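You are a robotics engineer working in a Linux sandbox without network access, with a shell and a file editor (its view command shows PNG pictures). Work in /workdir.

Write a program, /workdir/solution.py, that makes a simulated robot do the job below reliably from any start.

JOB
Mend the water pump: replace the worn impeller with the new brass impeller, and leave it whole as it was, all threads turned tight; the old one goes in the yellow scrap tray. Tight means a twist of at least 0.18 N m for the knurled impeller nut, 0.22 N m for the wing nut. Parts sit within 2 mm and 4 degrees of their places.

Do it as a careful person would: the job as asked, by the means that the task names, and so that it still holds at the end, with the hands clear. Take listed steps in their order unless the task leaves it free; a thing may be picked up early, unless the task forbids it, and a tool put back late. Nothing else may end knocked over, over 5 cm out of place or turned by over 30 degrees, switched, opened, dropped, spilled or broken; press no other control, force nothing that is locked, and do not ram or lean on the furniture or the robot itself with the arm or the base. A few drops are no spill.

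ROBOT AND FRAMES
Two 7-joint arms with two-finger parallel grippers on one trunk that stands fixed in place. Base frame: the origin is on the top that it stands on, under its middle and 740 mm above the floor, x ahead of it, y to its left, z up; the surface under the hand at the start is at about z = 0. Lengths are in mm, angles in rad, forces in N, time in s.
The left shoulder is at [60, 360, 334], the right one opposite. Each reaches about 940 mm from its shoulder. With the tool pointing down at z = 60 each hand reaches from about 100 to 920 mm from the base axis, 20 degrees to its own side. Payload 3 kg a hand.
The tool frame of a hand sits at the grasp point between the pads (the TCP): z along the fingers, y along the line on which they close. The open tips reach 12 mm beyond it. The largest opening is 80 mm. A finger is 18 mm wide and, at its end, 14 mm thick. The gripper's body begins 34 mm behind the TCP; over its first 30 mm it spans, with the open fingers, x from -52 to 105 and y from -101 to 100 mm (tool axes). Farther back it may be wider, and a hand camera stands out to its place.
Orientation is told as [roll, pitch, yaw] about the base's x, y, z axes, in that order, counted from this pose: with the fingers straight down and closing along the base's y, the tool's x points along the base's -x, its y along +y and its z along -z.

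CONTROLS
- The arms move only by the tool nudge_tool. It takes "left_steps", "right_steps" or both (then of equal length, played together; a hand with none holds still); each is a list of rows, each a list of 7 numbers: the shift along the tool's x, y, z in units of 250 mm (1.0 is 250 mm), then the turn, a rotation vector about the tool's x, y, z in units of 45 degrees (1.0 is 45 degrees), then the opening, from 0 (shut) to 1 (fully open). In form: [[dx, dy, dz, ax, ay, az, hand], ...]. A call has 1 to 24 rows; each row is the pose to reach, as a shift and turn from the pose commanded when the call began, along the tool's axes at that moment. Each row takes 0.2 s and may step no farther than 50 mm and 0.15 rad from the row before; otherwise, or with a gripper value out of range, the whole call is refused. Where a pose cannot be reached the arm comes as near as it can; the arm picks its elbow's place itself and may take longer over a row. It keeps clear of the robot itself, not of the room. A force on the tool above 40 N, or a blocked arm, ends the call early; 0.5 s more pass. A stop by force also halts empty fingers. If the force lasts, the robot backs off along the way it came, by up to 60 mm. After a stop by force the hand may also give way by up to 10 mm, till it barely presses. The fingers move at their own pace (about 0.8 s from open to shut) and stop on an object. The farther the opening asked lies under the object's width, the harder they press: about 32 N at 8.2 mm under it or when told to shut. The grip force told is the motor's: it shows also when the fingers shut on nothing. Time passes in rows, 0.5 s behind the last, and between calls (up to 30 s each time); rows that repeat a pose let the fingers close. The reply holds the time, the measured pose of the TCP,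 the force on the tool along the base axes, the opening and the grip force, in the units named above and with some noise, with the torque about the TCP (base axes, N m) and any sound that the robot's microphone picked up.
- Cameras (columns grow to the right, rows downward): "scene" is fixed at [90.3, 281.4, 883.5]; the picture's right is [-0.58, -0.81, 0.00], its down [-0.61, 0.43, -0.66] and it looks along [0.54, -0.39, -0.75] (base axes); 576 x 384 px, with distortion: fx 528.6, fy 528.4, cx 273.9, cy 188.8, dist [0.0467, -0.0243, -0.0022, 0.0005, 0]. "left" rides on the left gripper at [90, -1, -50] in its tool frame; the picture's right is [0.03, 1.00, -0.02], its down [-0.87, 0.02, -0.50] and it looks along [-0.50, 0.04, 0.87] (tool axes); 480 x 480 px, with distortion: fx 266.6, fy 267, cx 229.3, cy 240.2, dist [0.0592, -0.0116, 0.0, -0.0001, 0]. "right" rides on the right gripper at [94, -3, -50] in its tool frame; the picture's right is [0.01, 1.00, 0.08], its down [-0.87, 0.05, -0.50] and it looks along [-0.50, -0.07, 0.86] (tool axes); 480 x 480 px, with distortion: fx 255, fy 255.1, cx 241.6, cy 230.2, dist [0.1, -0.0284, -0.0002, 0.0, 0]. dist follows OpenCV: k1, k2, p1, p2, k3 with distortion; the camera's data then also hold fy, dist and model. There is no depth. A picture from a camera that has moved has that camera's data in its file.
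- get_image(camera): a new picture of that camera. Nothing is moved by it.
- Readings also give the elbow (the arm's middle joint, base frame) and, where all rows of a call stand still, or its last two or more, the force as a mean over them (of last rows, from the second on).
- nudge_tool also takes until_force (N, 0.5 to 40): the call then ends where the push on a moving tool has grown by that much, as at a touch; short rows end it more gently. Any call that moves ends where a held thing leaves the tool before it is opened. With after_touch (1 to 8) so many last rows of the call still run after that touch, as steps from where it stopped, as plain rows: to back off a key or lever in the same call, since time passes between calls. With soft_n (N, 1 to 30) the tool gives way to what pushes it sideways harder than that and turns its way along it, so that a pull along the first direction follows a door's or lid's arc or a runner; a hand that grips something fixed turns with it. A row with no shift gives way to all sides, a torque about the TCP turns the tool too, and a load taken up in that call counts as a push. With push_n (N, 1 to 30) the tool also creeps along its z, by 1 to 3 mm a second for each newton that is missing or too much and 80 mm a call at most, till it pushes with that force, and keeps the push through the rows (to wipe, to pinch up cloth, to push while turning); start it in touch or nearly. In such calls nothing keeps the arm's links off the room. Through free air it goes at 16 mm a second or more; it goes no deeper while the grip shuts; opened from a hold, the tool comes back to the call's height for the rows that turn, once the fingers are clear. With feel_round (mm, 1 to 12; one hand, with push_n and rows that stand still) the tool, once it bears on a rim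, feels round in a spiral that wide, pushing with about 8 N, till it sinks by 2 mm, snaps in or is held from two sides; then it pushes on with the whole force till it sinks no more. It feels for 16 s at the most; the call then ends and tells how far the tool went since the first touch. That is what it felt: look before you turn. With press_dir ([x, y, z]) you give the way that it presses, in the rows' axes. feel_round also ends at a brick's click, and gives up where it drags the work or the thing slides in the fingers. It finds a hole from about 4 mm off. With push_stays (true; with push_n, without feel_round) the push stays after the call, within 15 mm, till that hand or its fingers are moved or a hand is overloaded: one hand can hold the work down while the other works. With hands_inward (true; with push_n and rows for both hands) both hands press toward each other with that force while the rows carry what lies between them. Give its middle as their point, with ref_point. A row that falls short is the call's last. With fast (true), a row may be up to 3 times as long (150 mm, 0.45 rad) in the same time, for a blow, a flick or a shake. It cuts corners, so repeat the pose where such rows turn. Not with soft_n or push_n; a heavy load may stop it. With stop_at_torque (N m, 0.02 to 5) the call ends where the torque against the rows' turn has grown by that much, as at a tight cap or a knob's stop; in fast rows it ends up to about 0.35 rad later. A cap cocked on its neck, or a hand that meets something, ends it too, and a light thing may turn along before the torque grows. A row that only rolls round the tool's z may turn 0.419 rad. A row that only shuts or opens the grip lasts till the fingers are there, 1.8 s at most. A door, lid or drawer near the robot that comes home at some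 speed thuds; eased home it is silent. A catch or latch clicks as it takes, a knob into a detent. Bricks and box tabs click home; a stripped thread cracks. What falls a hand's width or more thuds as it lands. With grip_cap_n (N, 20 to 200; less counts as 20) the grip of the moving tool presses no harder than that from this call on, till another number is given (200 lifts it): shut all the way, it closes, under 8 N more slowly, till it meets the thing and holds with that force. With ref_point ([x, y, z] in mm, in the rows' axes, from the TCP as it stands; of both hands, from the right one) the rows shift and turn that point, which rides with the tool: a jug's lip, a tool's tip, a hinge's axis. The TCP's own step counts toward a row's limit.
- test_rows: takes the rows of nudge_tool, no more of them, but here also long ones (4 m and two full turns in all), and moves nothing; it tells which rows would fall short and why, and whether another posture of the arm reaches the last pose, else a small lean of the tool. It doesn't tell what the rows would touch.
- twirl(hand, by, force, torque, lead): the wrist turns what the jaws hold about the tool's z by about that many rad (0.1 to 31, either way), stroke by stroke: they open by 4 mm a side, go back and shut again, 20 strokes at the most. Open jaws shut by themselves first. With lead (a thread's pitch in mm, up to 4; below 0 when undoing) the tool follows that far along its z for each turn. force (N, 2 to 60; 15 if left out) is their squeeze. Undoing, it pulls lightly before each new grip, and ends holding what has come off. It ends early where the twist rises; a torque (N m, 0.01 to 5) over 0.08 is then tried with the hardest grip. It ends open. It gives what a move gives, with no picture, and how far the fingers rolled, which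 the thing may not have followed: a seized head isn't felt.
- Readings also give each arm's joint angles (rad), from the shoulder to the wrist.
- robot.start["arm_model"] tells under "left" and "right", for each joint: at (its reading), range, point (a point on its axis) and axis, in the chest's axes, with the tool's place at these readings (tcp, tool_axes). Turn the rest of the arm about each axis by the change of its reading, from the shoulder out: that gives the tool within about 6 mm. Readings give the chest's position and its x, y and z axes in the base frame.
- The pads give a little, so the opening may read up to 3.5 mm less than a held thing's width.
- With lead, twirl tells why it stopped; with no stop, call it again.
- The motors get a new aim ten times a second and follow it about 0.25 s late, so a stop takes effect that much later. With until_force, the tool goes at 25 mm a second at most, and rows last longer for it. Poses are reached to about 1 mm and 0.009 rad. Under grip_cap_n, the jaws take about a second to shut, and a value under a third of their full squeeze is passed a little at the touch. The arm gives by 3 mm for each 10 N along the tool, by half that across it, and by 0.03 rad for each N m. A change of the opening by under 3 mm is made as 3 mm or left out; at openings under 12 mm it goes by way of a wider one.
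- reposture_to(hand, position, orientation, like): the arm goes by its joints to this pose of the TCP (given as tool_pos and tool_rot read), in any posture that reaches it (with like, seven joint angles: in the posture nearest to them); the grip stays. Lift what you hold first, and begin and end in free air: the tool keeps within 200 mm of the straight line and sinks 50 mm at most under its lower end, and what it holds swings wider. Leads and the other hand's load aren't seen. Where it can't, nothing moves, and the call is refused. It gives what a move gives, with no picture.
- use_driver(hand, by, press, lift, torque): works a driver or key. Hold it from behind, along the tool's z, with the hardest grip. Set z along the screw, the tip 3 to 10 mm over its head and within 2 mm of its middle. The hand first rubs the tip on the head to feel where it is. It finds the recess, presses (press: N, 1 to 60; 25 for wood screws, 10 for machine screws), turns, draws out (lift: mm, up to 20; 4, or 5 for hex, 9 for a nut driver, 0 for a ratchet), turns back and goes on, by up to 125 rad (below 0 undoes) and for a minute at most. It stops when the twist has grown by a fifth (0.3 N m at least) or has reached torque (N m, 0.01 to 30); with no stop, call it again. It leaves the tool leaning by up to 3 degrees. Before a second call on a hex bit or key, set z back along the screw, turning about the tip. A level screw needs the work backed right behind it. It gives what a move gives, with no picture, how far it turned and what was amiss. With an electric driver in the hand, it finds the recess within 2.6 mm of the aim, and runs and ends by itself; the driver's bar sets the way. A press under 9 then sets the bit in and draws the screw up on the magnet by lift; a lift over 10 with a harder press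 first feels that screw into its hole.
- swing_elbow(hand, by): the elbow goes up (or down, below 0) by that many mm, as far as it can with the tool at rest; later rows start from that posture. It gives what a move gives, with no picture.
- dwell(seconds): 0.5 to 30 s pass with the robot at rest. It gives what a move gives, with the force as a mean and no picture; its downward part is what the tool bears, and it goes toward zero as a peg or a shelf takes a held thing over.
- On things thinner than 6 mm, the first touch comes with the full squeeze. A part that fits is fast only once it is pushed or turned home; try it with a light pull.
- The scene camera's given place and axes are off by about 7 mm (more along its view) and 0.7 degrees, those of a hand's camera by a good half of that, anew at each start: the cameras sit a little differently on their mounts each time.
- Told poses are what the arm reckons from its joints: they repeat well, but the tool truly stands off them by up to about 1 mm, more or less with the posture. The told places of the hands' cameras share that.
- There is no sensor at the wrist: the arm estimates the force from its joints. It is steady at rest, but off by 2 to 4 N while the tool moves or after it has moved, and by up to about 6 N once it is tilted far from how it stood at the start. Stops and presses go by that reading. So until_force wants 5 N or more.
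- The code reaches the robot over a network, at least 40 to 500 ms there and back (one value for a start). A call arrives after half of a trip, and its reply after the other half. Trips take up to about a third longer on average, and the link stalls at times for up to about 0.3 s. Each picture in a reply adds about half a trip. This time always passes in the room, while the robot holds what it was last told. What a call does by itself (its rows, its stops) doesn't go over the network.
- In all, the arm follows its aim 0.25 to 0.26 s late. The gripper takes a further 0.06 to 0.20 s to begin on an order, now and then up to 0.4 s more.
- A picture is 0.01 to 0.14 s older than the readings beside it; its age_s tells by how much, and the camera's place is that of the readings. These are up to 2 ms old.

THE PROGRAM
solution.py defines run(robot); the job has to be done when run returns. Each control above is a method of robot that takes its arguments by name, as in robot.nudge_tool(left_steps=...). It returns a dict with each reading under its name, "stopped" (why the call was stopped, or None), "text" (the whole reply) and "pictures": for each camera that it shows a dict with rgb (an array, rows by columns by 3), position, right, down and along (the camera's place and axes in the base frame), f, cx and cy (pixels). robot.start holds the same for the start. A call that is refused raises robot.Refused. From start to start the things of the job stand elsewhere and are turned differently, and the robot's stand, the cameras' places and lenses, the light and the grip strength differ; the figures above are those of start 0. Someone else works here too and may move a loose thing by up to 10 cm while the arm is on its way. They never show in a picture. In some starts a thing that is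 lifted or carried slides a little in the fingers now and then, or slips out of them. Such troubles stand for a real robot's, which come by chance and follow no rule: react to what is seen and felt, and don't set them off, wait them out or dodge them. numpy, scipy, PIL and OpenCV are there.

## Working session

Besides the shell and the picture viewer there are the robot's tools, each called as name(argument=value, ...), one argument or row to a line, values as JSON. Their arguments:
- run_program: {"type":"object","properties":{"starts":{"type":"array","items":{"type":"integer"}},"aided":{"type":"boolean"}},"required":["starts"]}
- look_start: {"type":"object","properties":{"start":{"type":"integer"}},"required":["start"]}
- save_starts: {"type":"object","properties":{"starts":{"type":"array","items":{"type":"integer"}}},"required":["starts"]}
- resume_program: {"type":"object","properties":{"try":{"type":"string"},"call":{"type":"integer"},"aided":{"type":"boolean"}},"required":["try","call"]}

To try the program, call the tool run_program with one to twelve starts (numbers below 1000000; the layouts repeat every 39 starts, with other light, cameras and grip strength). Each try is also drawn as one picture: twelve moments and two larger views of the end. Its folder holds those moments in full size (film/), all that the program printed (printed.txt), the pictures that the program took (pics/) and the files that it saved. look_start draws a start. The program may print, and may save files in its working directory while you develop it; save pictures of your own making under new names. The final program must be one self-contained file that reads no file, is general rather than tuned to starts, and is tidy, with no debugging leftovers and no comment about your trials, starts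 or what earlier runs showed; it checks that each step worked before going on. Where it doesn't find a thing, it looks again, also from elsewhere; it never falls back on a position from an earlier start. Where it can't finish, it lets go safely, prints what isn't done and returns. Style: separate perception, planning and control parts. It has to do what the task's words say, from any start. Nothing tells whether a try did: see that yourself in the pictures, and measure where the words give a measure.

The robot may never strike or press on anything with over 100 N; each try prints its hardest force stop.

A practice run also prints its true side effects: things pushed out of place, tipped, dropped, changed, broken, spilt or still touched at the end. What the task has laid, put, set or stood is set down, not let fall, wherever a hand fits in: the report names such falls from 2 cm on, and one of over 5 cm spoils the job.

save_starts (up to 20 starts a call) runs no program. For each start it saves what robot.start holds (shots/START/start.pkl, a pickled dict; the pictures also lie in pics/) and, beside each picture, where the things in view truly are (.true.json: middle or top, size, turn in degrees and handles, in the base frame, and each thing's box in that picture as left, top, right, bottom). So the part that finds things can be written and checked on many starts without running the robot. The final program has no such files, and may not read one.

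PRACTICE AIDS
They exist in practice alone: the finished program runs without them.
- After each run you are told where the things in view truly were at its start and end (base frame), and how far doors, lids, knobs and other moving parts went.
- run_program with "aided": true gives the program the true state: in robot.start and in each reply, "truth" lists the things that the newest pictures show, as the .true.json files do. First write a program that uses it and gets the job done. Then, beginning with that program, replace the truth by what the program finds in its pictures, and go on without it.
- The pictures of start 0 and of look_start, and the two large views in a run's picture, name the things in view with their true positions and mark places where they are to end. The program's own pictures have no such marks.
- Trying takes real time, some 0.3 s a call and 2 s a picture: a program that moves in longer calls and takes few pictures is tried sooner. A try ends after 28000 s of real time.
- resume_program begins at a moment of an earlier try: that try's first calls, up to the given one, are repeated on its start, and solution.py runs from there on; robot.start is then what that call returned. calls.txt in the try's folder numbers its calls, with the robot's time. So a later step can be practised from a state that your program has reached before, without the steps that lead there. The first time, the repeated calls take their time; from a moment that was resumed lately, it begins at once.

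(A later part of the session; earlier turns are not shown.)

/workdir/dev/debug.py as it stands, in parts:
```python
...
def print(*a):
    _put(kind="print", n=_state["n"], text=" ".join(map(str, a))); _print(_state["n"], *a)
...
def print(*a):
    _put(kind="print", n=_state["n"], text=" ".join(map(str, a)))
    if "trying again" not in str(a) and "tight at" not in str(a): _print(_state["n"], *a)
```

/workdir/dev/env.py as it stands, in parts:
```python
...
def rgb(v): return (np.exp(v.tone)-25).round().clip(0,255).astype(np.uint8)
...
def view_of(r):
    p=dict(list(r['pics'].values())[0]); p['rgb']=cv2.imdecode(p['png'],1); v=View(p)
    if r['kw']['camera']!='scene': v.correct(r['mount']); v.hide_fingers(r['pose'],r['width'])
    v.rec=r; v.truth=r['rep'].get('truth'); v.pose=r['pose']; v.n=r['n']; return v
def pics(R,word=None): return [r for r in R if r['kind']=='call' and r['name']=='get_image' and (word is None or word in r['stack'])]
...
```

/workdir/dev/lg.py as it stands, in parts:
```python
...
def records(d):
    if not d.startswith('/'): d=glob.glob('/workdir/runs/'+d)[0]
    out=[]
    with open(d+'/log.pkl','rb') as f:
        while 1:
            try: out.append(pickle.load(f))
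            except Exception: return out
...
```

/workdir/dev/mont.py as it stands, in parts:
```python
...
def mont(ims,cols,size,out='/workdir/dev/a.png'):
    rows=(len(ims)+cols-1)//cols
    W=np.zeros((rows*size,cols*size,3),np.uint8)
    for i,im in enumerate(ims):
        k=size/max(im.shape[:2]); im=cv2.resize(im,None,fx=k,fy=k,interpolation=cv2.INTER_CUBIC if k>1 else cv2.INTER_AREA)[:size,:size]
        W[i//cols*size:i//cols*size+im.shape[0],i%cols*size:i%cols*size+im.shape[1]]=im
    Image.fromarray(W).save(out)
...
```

run_program(
  starts=[1,5,7,9,12,17,21,25,29,30,33,38],
  aided=true,
)

```text
start 1: the program ran to its end; ended at 1384 s after 719 calls; force stops 0; side effects: none; picture: runs/027_start1/film.png
truly, at the start (base frame, mm): new brass impeller middle [357.0, -73.0, 5.0], turned -156.0 degrees; pump inlet cover middle [704.0, -174.0, 171.0], turned -178.0 degrees; knurled impeller nut middle [704.0, -174.0, 173.0], turned 148.0 degrees; wing nut middle [780.0, -171.0, 167.0], turned -65.0 degrees; wing nut middle [628.0, -177.0, 166.0], turned -178.0 degrees; pan top [432.0, -258.0, -6.0], turned 167.0 degrees; yellow scrap tray middle [432.0, -258.0, 6.0], turned 167.0 degrees; leaflet middle [704.0, -451.0, 114.0], turned -176.0 degrees
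truly, at the end (base frame, mm): new brass impeller middle [704.0, -173.0, 145.0], turned -177.0 degrees; pump inlet cover middle [704.0, -174.0, 171.0], turned -177.0 degrees; knurled impeller nut middle [704.0, -174.0, 170.0], turned 1.0 degrees; wing nut middle [780.0, -171.0, 166.0], turned 133.0 degrees; wing nut middle [628.0, -177.0, 166.0], turned 135.0 degrees; worn impeller middle [431.0, -259.0, 9.0], turned 145.0 degrees; pan top [432.0, -258.0, -6.0], turned 167.0 degrees; yellow scrap tray middle [432.0, -258.0, 6.0], turned 167.0 degrees
719 done

start 5: the program ran to its end; ended at 1283 s after 720 calls; force stops 0; side effects: none; picture: runs/027_start5/film.png
truly, at the start (base frame, mm): new brass impeller middle [562.0, 323.0, 11.0], turned 83.0 degrees; pump inlet cover middle [757.0, 337.0, 172.0], turned -145.0 degrees; knurled impeller nut middle [757.0, 337.0, 172.0], turned -145.0 degrees; wing nut middle [818.0, 380.0, 169.0], turned 118.0 degrees; wing nut middle [696.0, 295.0, 168.0], turned -145.0 degrees; pan top [574.0, 99.0, 0.0], turned -127.0 degrees; yellow scrap tray middle [574.0, 99.0, 11.0], turned -127.0 degrees
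truly, at the end (base frame, mm): pump inlet cover middle [758.0, 338.0, 172.0], turned -146.0 degrees; knurled impeller nut middle [757.0, 337.0, 172.0], turned -151.0 degrees; wing nut middle [818.0, 380.0, 168.0], turned -142.0 degrees; wing nut middle [696.0, 295.0, 168.0], turned 38.0 degrees; worn impeller middle [574.0, 96.0, 14.0], turned -168.0 degrees; pan top [574.0, 99.0, 0.0], turned -127.0 degrees; yellow scrap tray middle [574.0, 99.0, 11.0], turned -127.0 degrees
720 done

start 7: the program ran to its end; ended at 126 s after 72 calls; force stops 0; side effects: none; picture: runs/027_start7/film.png
truly, at the start (base frame, mm): new brass impeller middle [473.0, 116.0, 7.0], turned -10.0 degrees; pump inlet cover middle [714.0, 52.0, 170.0], turned -166.0 degrees; knurled impeller nut middle [714.0, 52.0, 170.0], turned -166.0 degrees; wing nut middle [787.0, 71.0, 168.0], turned 65.0 degrees; wing nut middle [642.0, 34.0, 168.0], turned -77.0 degrees; pan top [441.0, -115.0, -4.0], turned -123.0 degrees; leaflet middle [816.0, -214.0, 121.0], turned -170.0 degrees
truly, at the end (base frame, mm): new brass impeller middle [473.0, 116.0, 7.0], turned -10.0 degrees; pump inlet cover middle [714.0, 52.0, 170.0], turned -166.0 degrees; knurled impeller nut middle [714.0, 52.0, 170.0], turned -166.0 degrees; wing nut middle [787.0, 71.0, 168.0], turned 65.0 degrees; wing nut middle [642.0, 34.0, 168.0], turned -77.0 degrees; pan top [441.0, -115.0, -4.0], turned -123.0 degrees; leaflet middle [816.0, -214.0, 121.0], turned -170.0 degrees; yellow scrap tray middle [441.0, -115.0, 7.0], turned -123.0 degrees
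72 not done: the brass impeller is not in sight

start 9: the program ran to its end; ended at 1459 s after 742 calls; force stops 0; side effects: none; picture: runs/027_start9/film.png
truly, at the start (base frame, mm): new brass impeller middle [453.0, -13.0, 4.0], turned -28.0 degrees; pump inlet cover middle [706.0, -111.0, 163.0], turned -177.0 degrees; knurled impeller nut middle [706.0, -111.0, 163.0], turned 5.0 degrees; wing nut middle [779.0, -107.0, 159.0], turned -177.0 degrees; wing nut middle [633.0, -115.0, 160.0], turned 132.0 degrees; pan top [383.0, -200.0, -6.0], turned -176.0 degrees; leaflet middle [779.0, -361.0, 117.0], turned -174.0 degrees; yellow scrap tray middle [383.0, -200.0, 6.0], turned -176.0 degrees
truly, at the end (base frame, mm): pump inlet cover middle [707.0, -111.0, 163.0], turned -177.0 degrees; knurled impeller nut middle [706.0, -111.0, 163.0], turned -156.0 degrees; wing nut middle [779.0, -107.0, 159.0], turned 150.0 degrees; wing nut middle [633.0, -115.0, 159.0], turned -165.0 degrees; worn impeller middle [383.0, -202.0, 9.0], turned -176.0 degrees; pan top [383.0, -200.0, -6.0], turned -176.0 degrees; yellow scrap tray middle [383.0, -200.0, 6.0], turned -176.0 degrees
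742 done

start 12: the program ran to its end; ended at 983 s after 546 calls; force stops 0; side effects: none; picture: runs/027_start12/film.png
truly, at the start (base frame, mm): new brass impeller middle [420.0, -165.0, 7.0], turned 85.0 degrees; pump inlet cover middle [615.0, -292.0, 158.0], turned 172.0 degrees; knurled impeller nut middle [615.0, -292.0, 157.0], turned 172.0 degrees; wing nut middle [683.0, -302.0, 155.0], turned 25.0 degrees; wing nut middle [546.0, -283.0, 154.0], turned 172.0 degrees; pan top [320.0, -337.0, -2.0], turned -178.0 degrees; leaflet middle [569.0, -562.0, 132.0], turned 175.0 degrees; yellow scrap tray middle [320.0, -337.0, 9.0], turned -178.0 degrees
truly, at the end (base frame, mm): new brass impeller middle [615.0, -292.0, 134.0], turned 55.0 degrees; pump inlet cover middle [615.0, -293.0, 158.0], turned 172.0 degrees; knurled impeller nut middle [615.0, -292.0, 157.0], turned 96.0 degrees; wing nut middle [326.0, -153.0, 4.0], turned 150.0 degrees; wing nut middle [489.0, -191.0, 4.0], turned 10.0 degrees; worn impeller middle [338.0, -339.0, 11.0], turned 102.0 degrees; pan top [320.0, -337.0, -2.0], turned -178.0 degrees; yellow scrap tray middle [320.0, -337.0, 9.0], turned -178.0 degrees; leaflet middle [569.0, -562.0, 132.0], turned 175.0 degrees
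546 not done: the hand cannot get at the first wing nut

start 17: the program ran to its end; ended at 1287 s after 706 calls; force stops 0; side effects: none; picture: runs/027_start17/film.png
truly, at the start (base frame, mm): new brass impeller middle [520.0, 326.0, 10.0], turned -15.0 degrees; pump inlet cover middle [763.0, 354.0, 160.0], turned -145.0 degrees; knurled impeller nut middle [763.0, 354.0, 160.0], turned -145.0 degrees; wing nut middle [820.0, 394.0, 157.0], turned -150.0 degrees; wing nut middle [707.0, 315.0, 157.0], turned 119.0 degrees; pan top [594.0, 124.0, 1.0], turned -137.0 degrees
truly, at the end (base frame, mm): pump inlet cover middle [764.0, 354.0, 160.0], turned -145.0 degrees; knurled impeller nut middle [763.0, 354.0, 160.0], turned -163.0 degrees; wing nut middle [820.0, 394.0, 156.0], turned 115.0 degrees; wing nut middle [707.0, 315.0, 156.0], turned 109.0 degrees; worn impeller middle [595.0, 122.0, 15.0], turned -171.0 degrees; pan top [594.0, 124.0, 1.0], turned -137.0 degrees; yellow scrap tray middle [594.0, 124.0, 13.0], turned -137.0 degrees
706 done

start 21: the program ran to its end; ended at 125 s after 72 calls; force stops 0; side effects: none; picture: runs/027_start21/film.png
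truly, at the start (base frame, mm): new brass impeller middle [648.0, -46.0, 14.0], turned 137.0 degrees; pump inlet cover middle [677.0, -209.0, 168.0], turned 178.0 degrees; knurled impeller nut middle [677.0, -209.0, 168.0], turned 178.0 degrees; wing nut middle [749.0, -211.0, 164.0], turned 178.0 degrees; wing nut middle [606.0, -207.0, 164.0], turned 178.0 degrees; pan top [438.0, -142.0, 4.0], turned 106.0 degrees; leaflet middle [561.0, -420.0, 143.0], turned 177.0 degrees
truly, at the end (base frame, mm): new brass impeller middle [648.0, -46.0, 14.0], turned 137.0 degrees; pump inlet cover middle [677.0, -209.0, 168.0], turned 178.0 degrees; knurled impeller nut middle [677.0, -209.0, 168.0], turned 178.0 degrees; wing nut middle [749.0, -211.0, 164.0], turned 178.0 degrees; wing nut middle [606.0, -207.0, 164.0], turned 178.0 degrees; pan top [438.0, -142.0, 4.0], turned 106.0 degrees; leaflet middle [561.0, -420.0, 143.0], turned 177.0 degrees; yellow scrap tray middle [438.0, -142.0, 15.0], turned 106.0 degrees
72 not done: the brass impeller is not in sight

start 25: the program ran to its end; ended at 1494 s after 816 calls; force stops 0; side effects: none; picture: runs/027_start25/film.png
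truly, at the start (base frame, mm): new brass impeller middle [632.0, 55.0, 10.0], turned -35.0 degrees; pump inlet cover middle [738.0, -57.0, 170.0], turned -166.0 degrees; knurled impeller nut middle [738.0, -57.0, 169.0], turned -166.0 degrees; wing nut middle [809.0, -39.0, 166.0], turned 45.0 degrees; wing nut middle [667.0, -74.0, 168.0], turned 140.0 degrees; pan top [447.0, -146.0, 0.0], turned -142.0 degrees; leaflet middle [785.0, -339.0, 123.0], turned -169.0 degrees; yellow scrap tray middle [447.0, -146.0, 11.0], turned -142.0 degrees
truly, at the end (base frame, mm): new brass impeller middle [738.0, -57.0, 145.0], turned 74.0 degrees; pump inlet cover middle [739.0, -56.0, 170.0], turned -166.0 degrees; knurled impeller nut middle [738.0, -57.0, 169.0], turned -108.0 degrees; wing nut middle [809.0, -39.0, 166.0], turned 166.0 degrees; wing nut middle [667.0, -74.0, 166.0], turned -128.0 degrees; worn impeller middle [446.0, -146.0, 14.0], turned -136.0 degrees; pan top [447.0, -146.0, 0.0], turned -142.0 degrees; yellow scrap tray middle [447.0, -146.0, 11.0], turned -142.0 degrees
816 done

start 29: the program ran to its end; ended at 1299 s after 598 calls; force stops 0; side effects: none; picture: runs/027_start29/film.png
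truly, at the start (base frame, mm): new brass impeller middle [344.0, -108.0, 15.0], turned 149.0 degrees; pump inlet cover middle [648.0, -254.0, 181.0], turned 176.0 degrees; knurled impeller nut middle [648.0, -254.0, 182.0], turned -99.0 degrees; wing nut middle [724.0, -260.0, 176.0], turned 176.0 degrees; wing nut middle [572.0, -249.0, 178.0], turned -146.0 degrees; pan top [363.0, -287.0, 4.0], turned -178.0 degrees; leaflet middle [676.0, -520.0, 128.0], turned 172.0 degrees; yellow scrap tray middle [363.0, -287.0, 16.0], turned -178.0 degrees
truly, at the end (base frame, mm): new brass impeller middle [648.0, -254.0, 154.0], turned 117.0 degrees; pump inlet cover middle [648.0, -254.0, 181.0], turned 176.0 degrees; knurled impeller nut middle [648.0, -254.0, 180.0], turned -151.0 degrees; wing nut middle [724.0, -260.0, 176.0], turned 137.0 degrees; wing nut middle [572.0, -249.0, 176.0], turned -61.0 degrees; worn impeller middle [363.0, -287.0, 19.0], turned 168.0 degrees; pan top [363.0, -287.0, 4.0], turned -178.0 degrees; yellow scrap tray middle [363.0, -287.0, 16.0], turned -178.0 degrees
598 done

start 30: the program ran to its end; ended at 799 s after 456 calls; force stops 0; side effects: none; picture: runs/027_start30/film.png
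truly, at the start (base frame, mm): new brass impeller middle [553.0, 308.0, 13.0], turned -23.0 degrees; pump inlet cover middle [768.0, 289.0, 167.0], turned -149.0 degrees; knurled impeller nut middle [768.0, 289.0, 168.0], turned 74.0 degrees; wing nut middle [829.0, 325.0, 164.0], turned 29.0 degrees; wing nut middle [708.0, 252.0, 162.0], turned -149.0 degrees; pan top [531.0, 109.0, 3.0], turned -157.0 degrees; yellow scrap tray middle [531.0, 109.0, 13.0], turned -157.0 degrees
truly, at the end (base frame, mm): new brass impeller middle [768.0, 289.0, 142.0], turned -31.0 degrees; pump inlet cover middle [379.0, 219.0, 23.0], turned -149.0 degrees; knurled impeller nut middle [776.0, 255.0, 144.0], turned -67.0 degrees; wing nut middle [658.0, 138.0, 9.0], turned -165.0 degrees; wing nut middle [768.0, 469.0, 9.0], turned -30.0 degrees; worn impeller middle [530.0, 108.0, 17.0], turned 162.0 degrees; pan top [531.0, 109.0, 3.0], turned -157.0 degrees; leaflet middle [942.0, 107.0, 133.0], turned -139.0 degrees; yellow scrap tray middle [531.0, 109.0, 13.0], turned -157.0 degrees
456 not done: the hand cannot get at the knurled nut

start 33: the program ran to its end; ended at 120 s after 78 calls; force stops 0; side effects: none; picture: runs/027_start33/film.png
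truly, at the start (base frame, mm): new brass impeller middle [555.0, -108.0, 6.0], turned 144.0 degrees; pump inlet cover middle [624.0, -244.0, 155.0], turned 176.0 degrees; knurled impeller nut middle [624.0, -244.0, 155.0], turned 162.0 degrees; wing nut middle [692.0, -249.0, 151.0], turned 176.0 degrees; wing nut middle [556.0, -240.0, 151.0], turned 176.0 degrees; pan top [413.0, -267.0, -3.0], turned 29.0 degrees; leaflet middle [544.0, -525.0, 131.0], turned 175.0 degrees; yellow scrap tray middle [413.0, -267.0, 8.0], turned 29.0 degrees
truly, at the end (base frame, mm): new brass impeller middle [555.0, -108.0, 6.0], turned 144.0 degrees; pump inlet cover middle [624.0, -244.0, 155.0], turned 176.0 degrees; knurled impeller nut middle [624.0, -244.0, 155.0], turned 162.0 degrees; wing nut middle [692.0, -249.0, 151.0], turned 176.0 degrees; wing nut middle [556.0, -240.0, 151.0], turned 176.0 degrees; pan top [413.0, -267.0, -3.0], turned 29.0 degrees; leaflet middle [544.0, -525.0, 131.0], turned 175.0 degrees; yellow scrap tray middle [413.0, -267.0, 8.0], turned 29.0 degrees
78 not done: the brass impeller is not in sight

start 38: the program ran to its end; ended at 1304 s after 686 calls; force stops 0; side effects: none; picture: runs/027_start38/film.png
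truly, at the start (base frame, mm): new brass impeller middle [388.0, -126.0, 12.0], turned -49.0 degrees; pump inlet cover middle [643.0, -246.0, 166.0], turned 175.0 degrees; knurled impeller nut middle [643.0, -246.0, 166.0], turned -73.0 degrees; wing nut middle [713.0, -252.0, 162.0], turned -69.0 degrees; wing nut middle [572.0, -240.0, 163.0], turned 141.0 degrees; pan top [336.0, -287.0, 2.0], turned 173.0 degrees; leaflet middle [698.0, -473.0, 132.0], turned 162.0 degrees; yellow scrap tray middle [336.0, -287.0, 12.0], turned 173.0 degrees
truly, at the end (base frame, mm): new brass impeller middle [642.0, -246.0, 142.0], turned -64.0 degrees; pump inlet cover middle [643.0, -246.0, 166.0], turned 175.0 degrees; knurled impeller nut middle [643.0, -246.0, 166.0], turned -86.0 degrees; wing nut middle [713.0, -252.0, 162.0], turned -137.0 degrees; wing nut middle [572.0, -240.0, 162.0], turned 47.0 degrees; worn impeller middle [360.0, -283.0, 16.0], turned 128.0 degrees; pan top [336.0, -287.0, 2.0], turned 173.0 degrees; yellow scrap tray middle [336.0, -287.0, 12.0], turned 173.0 degrees
686 done
```

```bash
cd /workdir/dev; for s in 1 5 7 9 12 17 21 25 29 30 33 38; do echo "== $s"; python3 lg.py 027_start$s see | grep "SEE survey" | cut -c1-200;  python3 lg.py 027_start$s print | cut -c1-120 | head -8; done
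```

```text
== 1
24 SEE survey brass impeller 0.70 [356.7 -73.5 -10.6] rise -139.4 err [-0.3 -0.5 -0.6] dyaw 0.3 tilt 0/0
511 PRINT knurled nut: tight at 0.44 N m
613 PRINT it slipped out of the fingers; trying again
636 PRINT first wing nut: tight at 1.26 N m
717 PRINT second wing nut: tight at 1.25 N m
719 PRINT done
== 5
27 SEE survey brass impeller 0.72 [562.1 322.5  -5.6] rise -135.9 err [ 0.1 -0.5 -1.6] dyaw 0.9 tilt 0/0
436 PRINT the fingers missed it; trying again
529 PRINT knurled nut: tight at 0.27 N m
646 PRINT first wing nut: tight at 0.90 N m
718 PRINT second wing nut: tight at 0.93 N m
720 PRINT done
== 7
24 SEE survey brass impeller 0.23 [ 695.1 -181.4   -7.9] rise -136.7 err [ 222.1 -297.4   -0.9] dyaw 23.3 tilt 0/0
48 SEE survey brass impeller 0.26 [ 693.5 -181.9   -7.4] rise -136.4 err [ 220.5 -297.9   -0.4] dyaw -28.6 tilt 0/0
72 SEE survey brass impeller 0.27 [ 692.8 -186.2   -7.6] rise -136.7 err [ 219.8 -302.2   -0.6] dyaw 21.4 tilt 0/0
24 PRINT the brass impeller is not in sight; trying again
48 PRINT the brass impeller is not in sight; trying again
72 PRINT the brass impeller is not in sight; trying again
72 PRINT not done: the brass impeller is not in sight
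== 9
24 SEE survey brass impeller 0.67 [453.1 -12.4 -10.5] rise -133.5 err [ 0.1  0.6 -0.5] dyaw 2.5 tilt 0/0
391 PRINT the arm was stopped on its way; trying again
396 PRINT the arm was stopped on its way; trying again
563 PRINT knurled nut: tight at 0.54 N m
658 PRINT first wing nut: tight at 0.82 N m
721 PRINT it slipped out of the fingers; trying again
740 PRINT second wing nut: tight at 1.37 N m
742 PRINT done
== 12
28 SEE survey brass impeller 0.69 [ 421.5 -166.6   -5.8] rise -125.5 err [ 1.5 -1.6  0.2] dyaw 0.1 tilt 0/0
469 PRINT knurled nut: tight at 0.37 N m
508 PRINT the hand cannot get at the first wing nut; trying again
510 PRINT the hand cannot get at the first wing nut; trying again
512 PRINT the hand cannot get at the first wing nut; trying again
514 PRINT the hand cannot get at the first wing nut; trying again
516 PRINT the hand cannot get at the first wing nut; trying again
518 PRINT the hand cannot get at the first wing nut; trying again
520 PRINT the hand cannot get at the first wing nut; trying again
== 17
24 SEE survey brass impeller 0.71 [520.2 326.4  -3.5] rise -125.6 err [ 0.2  0.4 -0.5] dyaw 1.2 tilt 0/0
339 PRINT it slipped out of the fingers; trying again
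553 PRINT knurled nut: tight at 0.28 N m
643 PRINT first wing nut: tight at 0.77 N m
704 PRINT second wing nut: tight at 0.67 N m
706 PRINT done
== 21
24 SEE survey brass impeller 0.22 [ 421.  -354.1   -1.1] rise -130.0 err [-227.  -308.1   -1.1] dyaw -24.2 tilt 0/0
48 SEE survey brass impeller 0.18 [ 422.6 -353.2   -1.6] rise -130.1 err [-225.4 -307.2   -1.6] dyaw -25.5 tilt 0/0
72 SEE survey brass impeller 0.20 [ 420.6 -353.2   -1.6] rise -129.9 err [-227.4 -307.2   -1.6] dyaw -18.7 tilt 0/0
24 PRINT the brass impeller is not in sight; trying again
48 PRINT the brass impeller is not in sight; trying again
72 PRINT the brass impeller is not in sight; trying again
72 PRINT not done: the brass impeller is not in sight
== 25
27 SEE survey brass impeller 0.72 [631.   55.4  -5.5] rise -133.8 err [-1.   0.4 -1.5] dyaw -0.3 tilt 0/0
563 PRINT knurled nut: tight at 0.24 N m
724 PRINT it slipped out of the fingers; trying again
744 PRINT first wing nut: tight at 1.31 N m
814 PRINT second wing nut: tight at 0.42 N m
816 PRINT done
== 29
27 SEE survey brass impeller 0.73 [ 344.6 -106.8   -0.8] rise -139.5 err [ 0.6  1.2 -0.8] dyaw 0.6 tilt 0/0
420 PRINT knurled nut: tight at 0.74 N m
513 PRINT first wing nut: tight at 0.85 N m
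596 PRINT second wing nut: tight at 0.79 N m
598 PRINT done
== 30
27 SEE survey brass impeller 0.70 [553.3 308.8  -2.5] rise -129.7 err [ 0.3  0.8 -1.5] dyaw 1.6 tilt 0/0
395 PRINT it slipped out of the fingers; trying again
422 PRINT the hand cannot get at the knurled nut; trying again
424 PRINT the hand cannot get at the knurled nut; trying again
426 PRINT the hand cannot get at the knurled nut; trying again
428 PRINT the hand cannot get at the knurled nut; trying again
430 PRINT the hand cannot get at the knurled nut; trying again
432 PRINT the hand cannot get at the knurled nut; trying again
434 PRINT the hand cannot get at the knurled nut; trying again
== 33
24 SEE survey brass impeller 0.24 [ 591.5 -472.3   -8.1] rise -125.1 err [  36.5 -364.3   -1.1] dyaw -13.8 tilt 0/0
51 SEE survey brass impeller 0.22 [ 593.1 -470.5   -7.2] rise -124.8 err [  38.1 -362.5   -0.2] dyaw -11.4 tilt 0/0
78 SEE survey brass impeller 0.21 [ 592.  -469.4   -8.2] rise -124.5 err [  37.  -361.4   -1.2] dyaw -12.1 tilt 0/0
24 PRINT the brass impeller is not in sight; trying again
51 PRINT the brass impeller is not in sight; trying again
78 PRINT the brass impeller is not in sight; trying again
78 PRINT not done: the brass impeller is not in sight
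== 38
24 SEE survey brass impeller 0.63 [ 388.3 -126.6   -2.6] rise -129.2 err [ 0.3 -0.6 -0.6] dyaw 0.8 tilt 0/0
486 PRINT knurled nut: tight at 0.44 N m
588 PRINT first wing nut: tight at 1.20 N m
684 PRINT second wing nut: tight at 1.17 N m
686 PRINT done
```

```bash
cd /workdir/dev; python3 lg.py 027_start1 603 636 | cut -c1-260; echo; python3 lg.py 027_start5 428 440 | cut -c1-260; echo;  python3 lg.py 027_start9 384 402 | cut -c1-260
```

```text
603 t1166 fit/screw_down/spin [ 627.8 -176.7  181.7] -0.002 -0.001 -0.676 F[-1.  3. -0.] Mz-0.02 w22.7 g1 nut [628.0, -177.0, 166.0] y-175.0 t0 
604 t1170 fit/screw_down/spin [ 627.9 -177.1  181.4] 0.002 0.007 2.864 F[-0. -0.  2.] Mz-0.1 w22.6 g0 nut [628.0, -177.0, 166.0] y-175.0 t0 
605 t1173 fit/screw_down/spin [ 627.8 -176.7  181.5] -0.005 0.004 2.000 F[-1.  1.  0.] Mz0.28 w21.2 g7 nut [628.0, -177.0, 166.0] y157.0 t0 stopped in row 10 (right hand): the torque grew by the amount asked
606 t1174 fit/screw_down/tighten [ 627.8 -176.7  181.5] -0.002 -0.003 1.960 F[ 0.  0. -1.] Mz0.43 w22.2 g12  
607 t1175 fit/screw_down/tighten [ 627.8 -176.7  181.5] 0.000 -0.003 1.918 F[1. 1. 1.] Mz0.52 w22.2 g12  
608 t1176 fit/screw_down/tighten [ 627.8 -176.7  181.5] 0.000 -0.002 1.871 F[-0. -1.  2.] Mz0.65 w22.6 g14  
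609 t1176 fit/screw_down/tighten [ 627.7 -176.6  181.5] 0.000 -0.002 1.824 F[ 0.  1. -0.] Mz0.65 w22.8 g14  
610 t1178 fit/screw_down/tighten [ 627.5 -176.5  181.5] 0.000 -0.002 1.750 F[0. 3. 0.] Mz-0.18 w22.4 g0  
611 t1179 fit/screw_down/tighten [ 627.6 -176.6  181.5] 0.000 -0.002 1.702 F[ 1.  2. -0.] Mz-0.07 w23.0 g2  
612 t1180 fit/screw_down/tighten [ 627.5 -176.5  181.5] 0.000 -0.002 1.664 F[-0.  0. -1.] Mz0.57 w23.2 g20  
613 t1182 fit/screw_down/tighten [ 628.3 -177.1  181.5] 0.000 -0.001 1.606 F[ 2.  3. -1.] Mz-0.04 w23.3 g2  stopped in row 1 (right hand): the held thing left the tool
613 PRINT it slipped out of the fingers; trying again
614 t1183 pursue/recover/grip [ 628.1 -177.   181.5] 0.000 -0.001 1.606 F[ 0.  2. -2.] Mz-0.03 w34.9 g0  
615 t1184 pursue/recover [ 628.  -176.9  235.8] 0.000 -0.001 1.606 F[-1.  0. -0.] Mz-0.08 w34.9 g0  
616 t1186 see_on_pump/look/travel [ 628.1 -176.8  235.3] 0.002 0.002 2.398 F[-0.  1. -0.] Mz-0.14 w34.9 g0  
617 t1187 see_on_pump/look/travel [ 628.  -176.9  235.3] 0.002 0.002 2.394 F[-0.  1. -0.] Mz-0.14 w34.9 g0  
618 PIC pursue/fit/find/see_on_pump/look/look
619 t1190 see_on_pump/look/travel [ 627.7 -177.   235.5] 0.003 -0.004 -0.206 F[ 1.  2. -0.] Mz-0.08 w34.9 g0  
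620 t1191 see_on_pump/look/travel [ 627.6 -177.   235.5] 0.004 -0.004 -0.204 F[ 1.  2. -1.] Mz-0.08 w34.9 g0  
621 PIC pursue/fit/find/see_on_pump/look/look
621 SEE locate_on_seat first wing nut 0.56 [ 627.9 -176.8  154.9] rise 0.2 err [-0.1  0.2 -0.1] dyaw -0.2 tilt 0/0
622 t1193 spin/engage/travel [ 627.5 -176.7  235.8] -0.003 -0.002 2.374 F[-2.  3. -0.] Mz0.06 w22.9 g0 nut [628.0, -177.0, 166.0] y136.0 t0 
623 t1196 spin/engage/travel [ 627.5 -176.9  199.6] -0.004 -0.002 2.366 F[-2.  1.  0.] Mz0.0 w22.9 g0 nut [628.0, -177.0, 166.0] y136.0 t0 
624 t1197 spin/engage/settle [ 627.2 -177.2  189.7] -0.004 -0.002 2.366 F[-1.  2.  1.] Mz-0.05 w22.9 g0 nut [628.0, -177.0, 166.0] y136.0 t0 
625 t1198 spin/engage/settle [ 628.2 -176.8  185.9] 0.005 0.000 2.367 F[-1.  1. -1.] Mz0.02 w22.9 g0 nut [628.0, -177.0, 166.0] y136.0 t0 
626 t1199 spin/engage/settle [ 628.4 -176.6  182.3] -0.002 0.000 2.372 F[-0.  2.  0.] Mz-0.12 w22.9 g0 nut [628.0, -177.0, 166.0] y136.0 t0 
627 t1201 fit/screw_down/spin [ 627.9 -176.7  181.9] -0.002 -0.003 1.555 F[-1.  1. -1.] Mz0.42 w24.0 g14 nut [628.0, -177.0, 166.0] y136.0 t0 stopped in row 10 (right hand): the torque grew by the amount asked
628 t1202 fit/screw_down/tighten [ 627.7 -176.5  182.2] -0.002 -0.002 1.527 F[-2.  1. -2.] Mz1.2 w24.2 g23  
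629 t1204 tighten/unload_twist/grip [ 627.8 -176.9  182.2] -0.002 -0.004 1.489 F[-1.  1. -1.] Mz-0.06 w34.2 g0  
630 t1205 see_on_pump/look/travel [ 627.1 -177.   235.7] -0.002 -0.002 1.489 F[-0.  2. -1.] Mz0.01 w34.2 g0  
631 t1206 see_on_pump/look/travel [ 627.4 -176.6  236. ] 0.000 0.000 2.383 F[-1.  2.  0.] Mz-0.08 w34.2 g0  
632 t1207 see_on_pump/look/travel [ 627.5 -176.8  235.7] 0.000 0.000 2.381 F[-1.  1.  0.] Mz-0.09 w34.2 g0  
633 PIC pursue/fit/find/see_on_pump/look/look
634 t1210 see_on_pump/look/travel [ 627.9 -177.4  235.7] -0.002 0.002 -0.229 F[-0.  0. -0.] Mz-0.05 w34.2 g0  
635 t1211 see_on_pump/look/travel [ 628.  -176.9  236. ] 0.000 0.000 -0.218 F[-1.  0. -0.] Mz0.01 w34.2 g0  
636 PIC pursue/fit/find/see_on_pump/look/look
636 SEE locate_on_seat first wing nut 0.56 [ 627.7 -176.8  154.5] rise -0.1 err [-0.3  0.2 -0.5] dyaw -0.3 tilt 0/0
636 PRINT first wing nut: tight at 1.26 N m

428 t745 find/see_on_bench/grip [597.  407.   62.7] 0.002 0.000 -0.780 F[0. 1. 0.] Mz0.06 w80.0 g0  
429 PIC pursue/fit/find/see_on_bench/look
429 SEE locate_on_bench knurled nut 0.33 [611.  397.2  14.1] rise -146.0 err [-61.  -51.8  18.1] dyaw -42.7 tilt 137/0
430 t748 take/reach_to/travel [596.5 407.4 237.2] 0.002 0.000 -0.780 F[ 0.  1. -1.] Mz-0.3 w40.0 g0  
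431 t749 take/reach_to/travel [611.  397.6 237.2] 0.002 0.000 -0.517 F[ 0.  1. -1.] Mz-0.05 w40.0 g0  
432 t756 take/reach_to/travel [611.2 396.7  57. ] 0.004 0.000 -0.520 F[-0.  1.  1.] Mz0.18 w40.0 g0  
433 t758 fit/take/settle [611.  397.   37.8] 0.004 0.000 -0.520 F[-0.  0.  0.] Mz0.03 w40.0 g0  
434 t758 fit/take/settle [611.4 397.2  34.3] 0.004 0.000 -0.520 F[-1.  1.  1.] Mz0.04 w40.0 g0  
435 t759 fit/take/settle [610.7 397.1  29.5] -0.005 -0.002 -0.511 F[-0.  1.  2.] Mz0.09 w40.0 g0  
436 t760 fit/take/grip [610.8 397.1  29.5] -0.005 -0.002 -0.511 F[-0.  1.  2.] Mz0.09 w0.0 g27  
436 PRINT the fingers missed it; trying again
437 t761 pursue/recover/grip [610.8 397.1  29.5] -0.005 -0.002 -0.511 F[-0.  1.  2.] Mz0.1 w12.0 g0  
438 t765 pursue/recover [611.  398.4 237.1] -0.005 -0.002 -0.511 F[ 0. -1. -1.] Mz-0.3 w12.0 g0  
439 t772 find/see_on_bench/reach_to [611.1 398.   81.9] -0.005 -0.002 -0.511 F[0. 1. 1.] Mz0.18 w40.0 g0  
440 t773 find/see_on_bench/grip [611.1 398.   82. ] -0.005 -0.002 -0.511 F[0. 1. 1.] Mz0.18 w80.0 g0  

384 t778 scrap/take/settle [ 706.9 -111.2  151.3] 0.003 -0.007 1.035 F[-3. -1.  1.] Mz0.04 w39.8 g0  
385 t779 scrap/take/grip [ 706.4 -110.8  151.6] 0.003 -0.009 1.026 F[-3. -0.  2.] Mz-0.16 w25.4 g43  
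386 t781 pursue/scrap/take [ 706.1 -110.8  158.7] 0.003 -0.007 1.026 F[-0.  1. -2.] Mz-0.06 w25.4 g43  
387 t783 pursue/scrap/take [ 706.2 -111.3  199.3] 0.003 -0.009 1.026 F[-1. -2. -3.] Mz0.03 w25.4 g43 HELD [-0.   0.3 13.3] tilt 0 
388 t784 put_in_tray/look/travel [ 705.9 -111.6  227. ] 0.002 -0.007 1.026 F[-1.  0. -1.] Mz-0.21 w25.4 g43 HELD [ 0.9  0.5 14. ] tilt 0 
389 t788 put_in_tray/look/travel [ 427.7 -184.3  275.1] 0.003 -0.001 0.340 F[-2. -2. -3.] Mz-0.08 w25.4 g43 HELD [ 0.9 -0.5 13.1] tilt 0 
390 PIC pursue/scrap/put_in_tray/look/look
391 t792 put_in_tray/look/travel [ 364.9 -161.9  274.5] 0.000 0.000 1.887 F[ 1. -1. -1.] Mz-0.01 w25.4 g43 HELD [ 0.1 -0.1 13.5] tilt 0 the right forearm leant on something, up to 38 N | stopped in row 13 (right hand): the arm was blocked (forearm on something
391 PRINT the arm was stopped on its way; trying again
392 t793 pursue/recover/grip [ 364.9 -161.9  274.5] 0.000 0.000 1.887 F[ 1. -1. -1.] Mz-0.01 w25.4 g44 HELD [ 0.1 -0.1 13.5] tilt 0 
393 t794 pursue/recover [ 364.9 -161.9  274.5] 0.000 0.000 1.887 F[ 1. -1. -1.] Mz-0.01 w25.4 g43 HELD [ 0.1 -0.1 13.5] tilt 0 
394 t797 put_in_tray/look/travel [ 428.1 -184.2  276.4] 0.003 0.004 0.351 F[-2. -2. -3.] Mz0.01 w25.4 g43 HELD [ 0.9  0.5 13.4] tilt 0 
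395 PIC pursue/scrap/put_in_tray/look/look
396 t802 put_in_tray/look/travel [ 358.4 -160.1  276. ] 0.004 0.004 2.048 F[-0. -1. -1.] Mz-0.1 w25.4 g43 HELD [-0.3  0.3 13. ] tilt 0 the right forearm leant on something, up to 24 N | stopped in row 13 (right hand): the arm was blocked
396 PRINT the arm was stopped on its way; trying again
397 t803 pursue/recover/grip [ 358.4 -160.1  276.1] 0.004 0.002 2.046 F[-0. -1. -1.] Mz-0.09 w25.4 g43 HELD [-0.3  0.3 13.1] tilt 0 
398 t804 pursue/recover [ 358.4 -160.1  276.1] 0.004 0.004 2.046 F[-0. -1. -1.] Mz-0.1 w25.4 g42 HELD [ 0.6  0.7 13.1] tilt 0 
399 t807 put_in_tray/look/travel [ 428.  -184.2  276.9] 0.000 0.000 0.347 F[-1.  1. -1.] Mz-0.03 w25.4 g43 HELD [ 0.9  0.5 13.9] tilt 0 
400 PIC pursue/scrap/put_in_tray/look/look
401 t811 put_in_tray/look/travel [ 354.8 -159.   277. ] -0.002 0.000 2.143 F[-1. -1. -1.] Mz-0.09 w25.4 g43 HELD [ 0.1 -0.1 13. ] tilt 0 
402 PIC pursue/scrap/put_in_tray/look/look
402 SEE find_tray {'position': array([ 383.5, -202.8,  -10.5]), 'yaw': np.float64(0.06919133570966239), 'side': np.float64(158.1495526539454)}
```

```bash
cd /workdir/dev; python3 lg.py 027_start12 see | grep "first wing" | cut -c1-200; python3 lg.py 027_start12 500 509 | cut -c1-260; echo; python3 lg.py 027_start30 386 422 | cut -c1-240
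```

```text
32 SEE locate_on_seat first wing nut 0.44 [ 547.6 -283.3  142.9] rise -0.3 err [ 1.6 -0.3 -0.1] dyaw 0.2 tilt 0/0
91 SEE locate_on_seat first wing nut 0.57 [ 547.6 -283.7  149.5] rise 6.3 err [ 1.6 -0.7 -0.5] dyaw -0.1 tilt 0/0
104 SEE locate_in_hand first wing nut 0.54 [ 516.  -142.9   12.1] rise -131.1 err [ 2.   0.1 -0.9] dyaw -0.4 tilt 0/0
104 SEE check_hold first wing nut 0.54 [ 516.  -142.9   12.1] rise -131.1 err [ 2.   0.1 -0.9] dyaw -0.4 tilt 0/0
113 SEE locate_on_bench first wing nut 0.63 [ 514.7 -141.9   -6. ] rise -149.2 err [0.7 0.1 0. ] dyaw -0.0 tilt 0/0
500 SEE locate_on_bench first wing nut 0.09 [ 523.9 -146.4    5.9] rise -137.3 err [34.9 44.6 11.9] dyaw -21.4 tilt 98/0
508 SEE locate_on_bench first wing nut 0.53 [ 638.9 -281.     4.2] rise -139.0 err [149.9 -90.   10.2] dyaw -54.2 tilt 90/0
500 PIC pursue/fit/find/see_on_bench/look
500 SEE locate_on_bench first wing nut 0.09 [ 523.9 -146.4    5.9] rise -137.3 err [34.9 44.6 11.9] dyaw -21.4 tilt 98/0
501 t908 find/look/travel [ 514.5 -141.6  221.7] -0.002 0.000 0.279 F[0. 0. 0.] Mz-0.05 w79.6 g0  
502 t911 find/look/travel [ 519.1 -145.6  221. ] -0.002 0.000 -0.770 F[-0. -0.  0.] Mz-0.03 w79.6 g0  
503 t912 find/look/travel [ 519.2 -145.8  215.6] -0.002 0.000 -0.764 F[-0.  0.  1.] Mz-0.01 w79.6 g0  
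504 PIC pursue/fit/find/look/look
505 t913 find/look/travel [ 518.9 -145.8  221.5] -0.002 0.000 -0.764 F[1. 0. 0.] Mz-0.02 w79.6 g0  
506 t917 find/look/travel [ 513.4 -136.2  221.1] 0.002 -0.002 1.738 F[ 0. -1.  0.] Mz-0.02 w79.6 g0  
507 t918 find/look/travel [ 513.6 -136.   215.7] 0.000 -0.002 1.733 F[ 0. -1.  2.] Mz0.17 w79.6 g0  
508 PIC pursue/fit/find/look/look
508 SEE locate_on_bench first wing nut 0.53 [ 638.9 -281.     4.2] rise -139.0 err [149.9 -90.   10.2] dyaw -54.2 tilt 90/0
508 PRINT the hand cannot get at the first wing nut; trying again
509 t949 pursue/recover/grip [ 513.5 -136.   215.6] 0.002 -0.002 1.733 F[ 0. -2.  1.] Mz0.17 w79.6 g0  

386 t704 see_on_bench/reach_to/travel [609.8 379.5  66.3] 0.000 0.002 -0.784 F[-2. -2.  0.] Mz0.16 w38.6 g0  
387 t705 find/see_on_bench/grip [609.7 379.5  66.3] 0.000 0.002 -0.784 F[-2. -2.  0.] Mz0.15 w79.9 g0  
388 PIC pursue/fit/find/see_on_bench/look
388 SEE locate_on_bench knurled nut 0.60 [609.2 379.3  -2. ] rise -157.5 err [ 0.2  0.3 -1. ] dyaw 7.1 tilt 0/0
389 t708 fit/take/reach_to [609.1 379.5  39.4] 0.000 0.002 -0.784 F[-1.  1. -1.] Mz0.13 w38.3 g0  
390 t710 fit/take/settle [609.7 379.6  21.7] 0.000 0.002 -0.784 F[-2.  2. -1.] Mz0.05 w38.3 g0  
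391 t710 fit/take/settle [608.5 379.   17.6] 0.000 0.002 -0.784 F[-2.  1. -0.] Mz0.13 w38.3 g0  
392 t711 fit/take/settle [609.6 379.6  13.6] 0.000 0.002 -0.784 F[-2.  1. -0.] Mz0.17 w38.3 g0  
393 t712 fit/take/grip [609.4 379.7  13.5] 0.002 -0.006 -0.784 F[-2. -0.  0.] Mz0.08 w23.8 g43  
394 t714 pursue/fit/take [609.3 378.6  21.9] 0.002 -0.006 -0.784 F[-1.  0. -1.] Mz0.12 w23.8 g43  
395 t715 carry/reach_to/travel [608.7 379.6 112. ] 0.002 -0.006 -0.784 F[-1. -1. -1.] Mz0.03 w0.0 g30 HELD [-15.6 -14.6 103.1] tilt 0 stopped in row 4 (left hand): the held thing left the tool
395 PRINT it slipped out of the fingers; trying again
396 t716 pursue/recover/grip [609.  379.5 111.9] 0.002 -0.006 -0.784 F[-2. -1. -1.] Mz0.02 w0.0 g30 HELD [-15.3 -14.7 103. ] tilt 0 
397 t717 pursue/recover/grip [609.  379.6 111.8] 0.002 -0.006 -0.784 F[-2. -1. -1.] Mz0.02 w11.9 g0  
398 t719 pursue/recover [608.3 379.2 232.1] 0.002 -0.006 -0.784 F[-2. -1. -2.] Mz0.0 w11.9 g0  
399 t727 find/see_on_bench/reach_to [609.4 379.2  66.8] 0.000 0.002 -0.784 F[-2. -1.  0.] Mz0.09 w38.0 g0  
400 t728 find/see_on_bench/grip [609.3 379.1  66.9] 0.000 0.002 -0.784 F[-2. -1.  0.] Mz0.09 w79.5 g0  
401 PIC pursue/fit/find/see_on_bench/look
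401 SEE locate_on_bench knurled nut 0.42 [611.7 359.9   1.6] rise -153.9 err [1.7 1.9 2.6] dyaw -51.1 tilt 46/0
402 t732 fit/take/reach_to [611.  359.6  44.8] 0.002 -0.278 -0.684 F[-1. -0.  0.] Mz0.03 w38.3 g0  
403 t733 fit/take/settle [611.4 359.7  27. ] 0.004 -0.278 -0.684 F[-1.  1.  0.] Mz0.05 w38.3 g0  
404 t734 fit/take/settle [611.6 359.2  23.4] -0.007 -0.280 -0.680 F[-0. -1. -1.] Mz0.11 w38.3 g0  
405 t735 fit/take/settle [612.  360.8  19.5] 0.003 -0.278 -0.684 F[-2. -1. -0.] Mz0.15 w38.3 g0  
406 t736 fit/take/grip [612.  360.7  18.6] 0.003 -0.278 -0.684 F[-2. -1.  0.] Mz0.16 w23.8 g43  
407 t737 pursue/fit/take [611.8 360.2  26.9] 0.003 -0.278 -0.684 F[-2. -1. -1.] Mz0.08 w23.8 g43  
408 t740 carry/reach_to/travel [610.9 360.1 231.8] 0.001 -0.278 -0.684 F[-1. -1. -0.] Mz0.11 w23.8 g43 HELD [ 2.6 -0.   9.5] tilt 0 
409 t742 carry/reach_to/travel [773.9 278.6 232.4] -0.004 0.520 -1.040 F[-1.  1. -2.] Mz0.03 w23.8 g43 HELD [ 3.3 -0.1  9.3] tilt 45 
410 t744 carry/reach_to/travel [774.1 279.  197.6] -0.009 0.526 -1.044 F[-3.  1. -1.] Mz0.1 w23.8 g42 HELD [ 3.  -0.4  9.4] tilt 46 
411 PIC pursue/fit/put_on/carry/check_hold/look
411 SEE locate_in_hand knurled nut 0.43 [767.4 289.6 184.8] rise 29.3 err [-2.6  4.6 12.8] dyaw -42.3 tilt 0/46
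411 SEE check_hold knurled nut 0.43 [767.4 289.6 184.8] rise 29.3 err [-2.6  4.6 12.8] dyaw -42.3 tilt 0/46
412 t746 put_on/carry/settle [774.9 278.7 192. ] -0.009 0.526 -1.044 F[-3.  1. -1.] Mz0.11 w23.8 g43 HELD [ 3.4 -0.1  8.9] tilt 46 
413 t747 put_on/carry/settle [774.6 278.1 188.5] -0.018 0.520 -1.040 F[-3.  2. -1.] Mz0.02 w23.8 g43 HELD [2.8 0.  9.1] tilt 45 
414 t748 put_on/carry/settle [776.  277.6 184.7] -0.014 0.527 -1.039 F[ 1. -1.  2.] Mz0.1 w23.8 g42 HELD [ 3.2 -0.1  9.6] tilt 46 
415 t750 fit/put_on/lower [775.8 276.4 182.9] -0.010 0.523 -1.038 F[-0. -3. -3.] Mz0.05 w23.8 g43 HELD [3.7 0.2 8.9] tilt 46 stopped in row 6 (left hand): TOUCH
416 t764 fit/put_on/feel_in [777.8 271.9 172.8] -0.035 0.532 -1.010 F[-4.  1. -1.] Mz0.12 w22.4 g43 HELD [ 7.  -0.1  5. ] tilt 61 left hand out of reach, approached as far as the arm can: row 3 (row 3: the arm is stretched; short by 0.0 mm 
417 PIC pursue/fit/put_on/height_over/check_hold/look
417 SEE locate_in_hand knurled nut 0.18 [770.3 281.9 154.3] rise -1.2 err [-2.7  3.9  1.3] dyaw -47.6 tilt 1/61
417 SEE check_hold knurled nut 0.18 [770.3 281.9 154.3] rise -1.2 err [-2.7  3.9  1.3] dyaw -47.6 tilt 1/61
418 t765 put_on/release/grip [777.8 271.4 173.1] -0.035 0.531 -1.012 F[-4.  1. -0.] Mz0.11 w34.6 g0 HELD [-25.9  -9.6  18.9] tilt 142 
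419 t767 fit/put_on/release [776.4 271.2 197.7] -0.033 0.529 -1.012 F[-3. -0.  0.] Mz0.03 w34.6 g0  
420 t769 find/see_on_bench/reach_to [777.2 271.4 228.5] 0.016 0.494 -1.002 F[-3.  2. -2.] Mz0.05 w38.6 g0  
421 t770 find/see_on_bench/grip [777.2 271.4 228.5] 0.016 0.494 -1.002 F[-3.  2. -2.] Mz0.05 w79.9 g0  
422 PIC pursue/fit/find/see_on_bench/look
422 SEE locate_on_bench knurled nut 0.62 [761.5 306.6   8.7] rise -146.8 err [ -14.5   51.6 -116.3] dyaw 54.3 tilt 90/142
422 PRINT the hand cannot get at the knurled nut; trying again
```

```bash
cd /workdir/dev; cat mont.py; cat > t_q.py <<'EOF'
from env import *
ims=[]
for run,ns in (('027_start12',(500,504,508)),('027_start30',(401,422)),('027_start5',(429,))):
    R=records(run)
    for r in pics(R):
        if r['n'] in ns: ims.append(rgb(view_of(r)))
mont(ims,3)
R=records('027_start9')
for r in R:
    if r['kind']=='call' and 386<=r['n']<=402 and r['name']!='get_image': print(r['n'],r['rep']['right_elbow'],r['rep']['right_joint angles'])
EOF
python3 t_q.py
```

```text
import sys,pickle,numpy as np,cv2
from PIL import Image
def load(f):
    if f.endswith('.pkl'):
        r=pickle.load(open(f,'rb')); return list(r['pictures'].values())[0]['rgb']
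    return np.array(Image.open(f).convert('RGB'))
def mont(ims,cols,size,out='/workdir/dev/a.png'):
    rows=(len(ims)+cols-1)//cols
    W=np.zeros((rows*size,cols*size,3),np.uint8)
    for i,im in enumerate(ims):
        k=size/max(im.shape[:2]); im=cv2.resize(im,None,fx=k,fy=k,interpolation=cv2.INTER_CUBIC if k>1 else cv2.INTER_AREA)[:size,:size]
        W[i//cols*size:i//cols*size+im.shape[0],i%cols*size:i%cols*size+im.shape[1]]=im
    Image.fromarray(W).save(out)
if __name__=='__main__':
    mont([load(f) for f in sys.argv[3:]],int(sys.argv[1]),int(sys.argv[2]))Traceback (most recent call last):
  File "/workdir/dev/t_q.py", line 7, in <module>
    mont(ims,3)
    ~~~~^^^^^^^
TypeError: mont() missing 1 required positional argument: 'size'
```

View /workdir/dev/a.png

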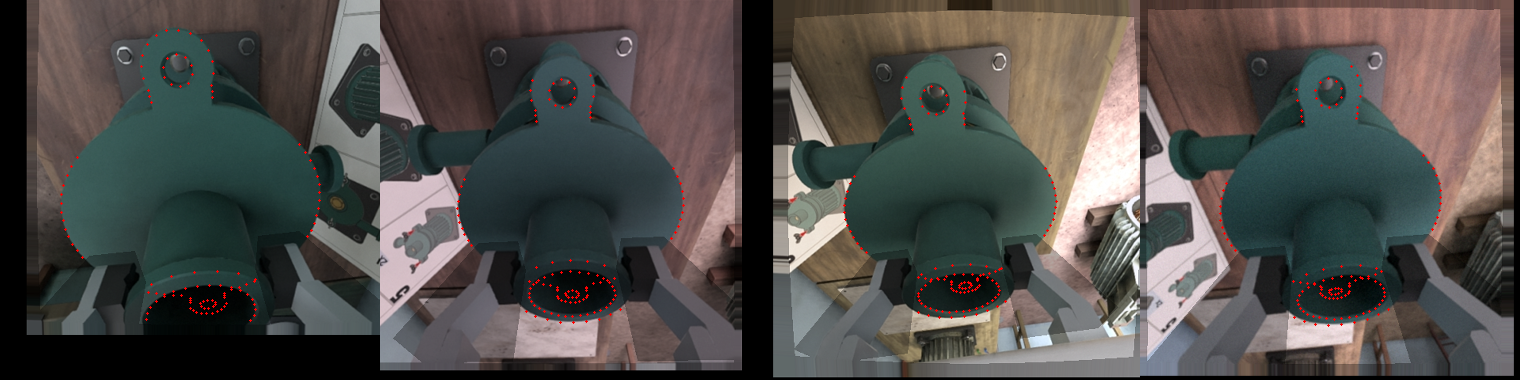

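```bash
cd /workdir/dev; sed -i 's/mont(ims,3)/mont(ims,3,440)/' t_q.py; python3 t_q.py
```

```text
386 [285.9, -245.0, 539.9] [0.534, 0.639, -0.199, 1.618, 0.161, 0.897, -0.752]
387 [276.0, -252.0, 553.9] [0.534, 0.581, -0.202, 1.599, 0.143, 0.97, -0.744]
388 [269.0, -256.0, 561.9] [0.534, 0.546, -0.204, 1.581, 0.133, 1.023, -0.737]
389 [41.9, -396.0, 657.9] [0.658, -0.36, -0.213, 2.601, -0.091, 0.894, 0.176]
391 [26.1, -449.9, 646.2] [0.916, -0.527, -0.344, 2.723, -0.213, 0.932, -1.143]
392 [26.1, -449.9, 646.2] [0.916, -0.527, -0.344, 2.723, -0.213, 0.932, -1.143]
393 [26.1, -449.9, 646.2] [0.916, -0.527, -0.344, 2.723, -0.213, 0.932, -1.143]
394 [39.9, -389.1, 659.0] [0.595, -0.354, -0.15, 2.595, -0.063, 0.901, 0.143]
396 [18.9, -448.0, 646.0] [0.885, -0.536, -0.298, 2.731, -0.19, 0.941, -1.306]
397 [18.9, -448.0, 646.0] [0.887, -0.538, -0.298, 2.731, -0.19, 0.941, -1.306]
398 [18.9, -448.0, 646.0] [0.887, -0.538, -0.298, 2.731, -0.19, 0.941, -1.306]
399 [35.0, -382.0, 658.7] [0.531, -0.354, -0.084, 2.599, -0.037, 0.897, 0.127]
401 [17.0, -451.1, 645.0] [0.89, -0.55, -0.295, 2.74, -0.19, 0.939, -1.396]
```

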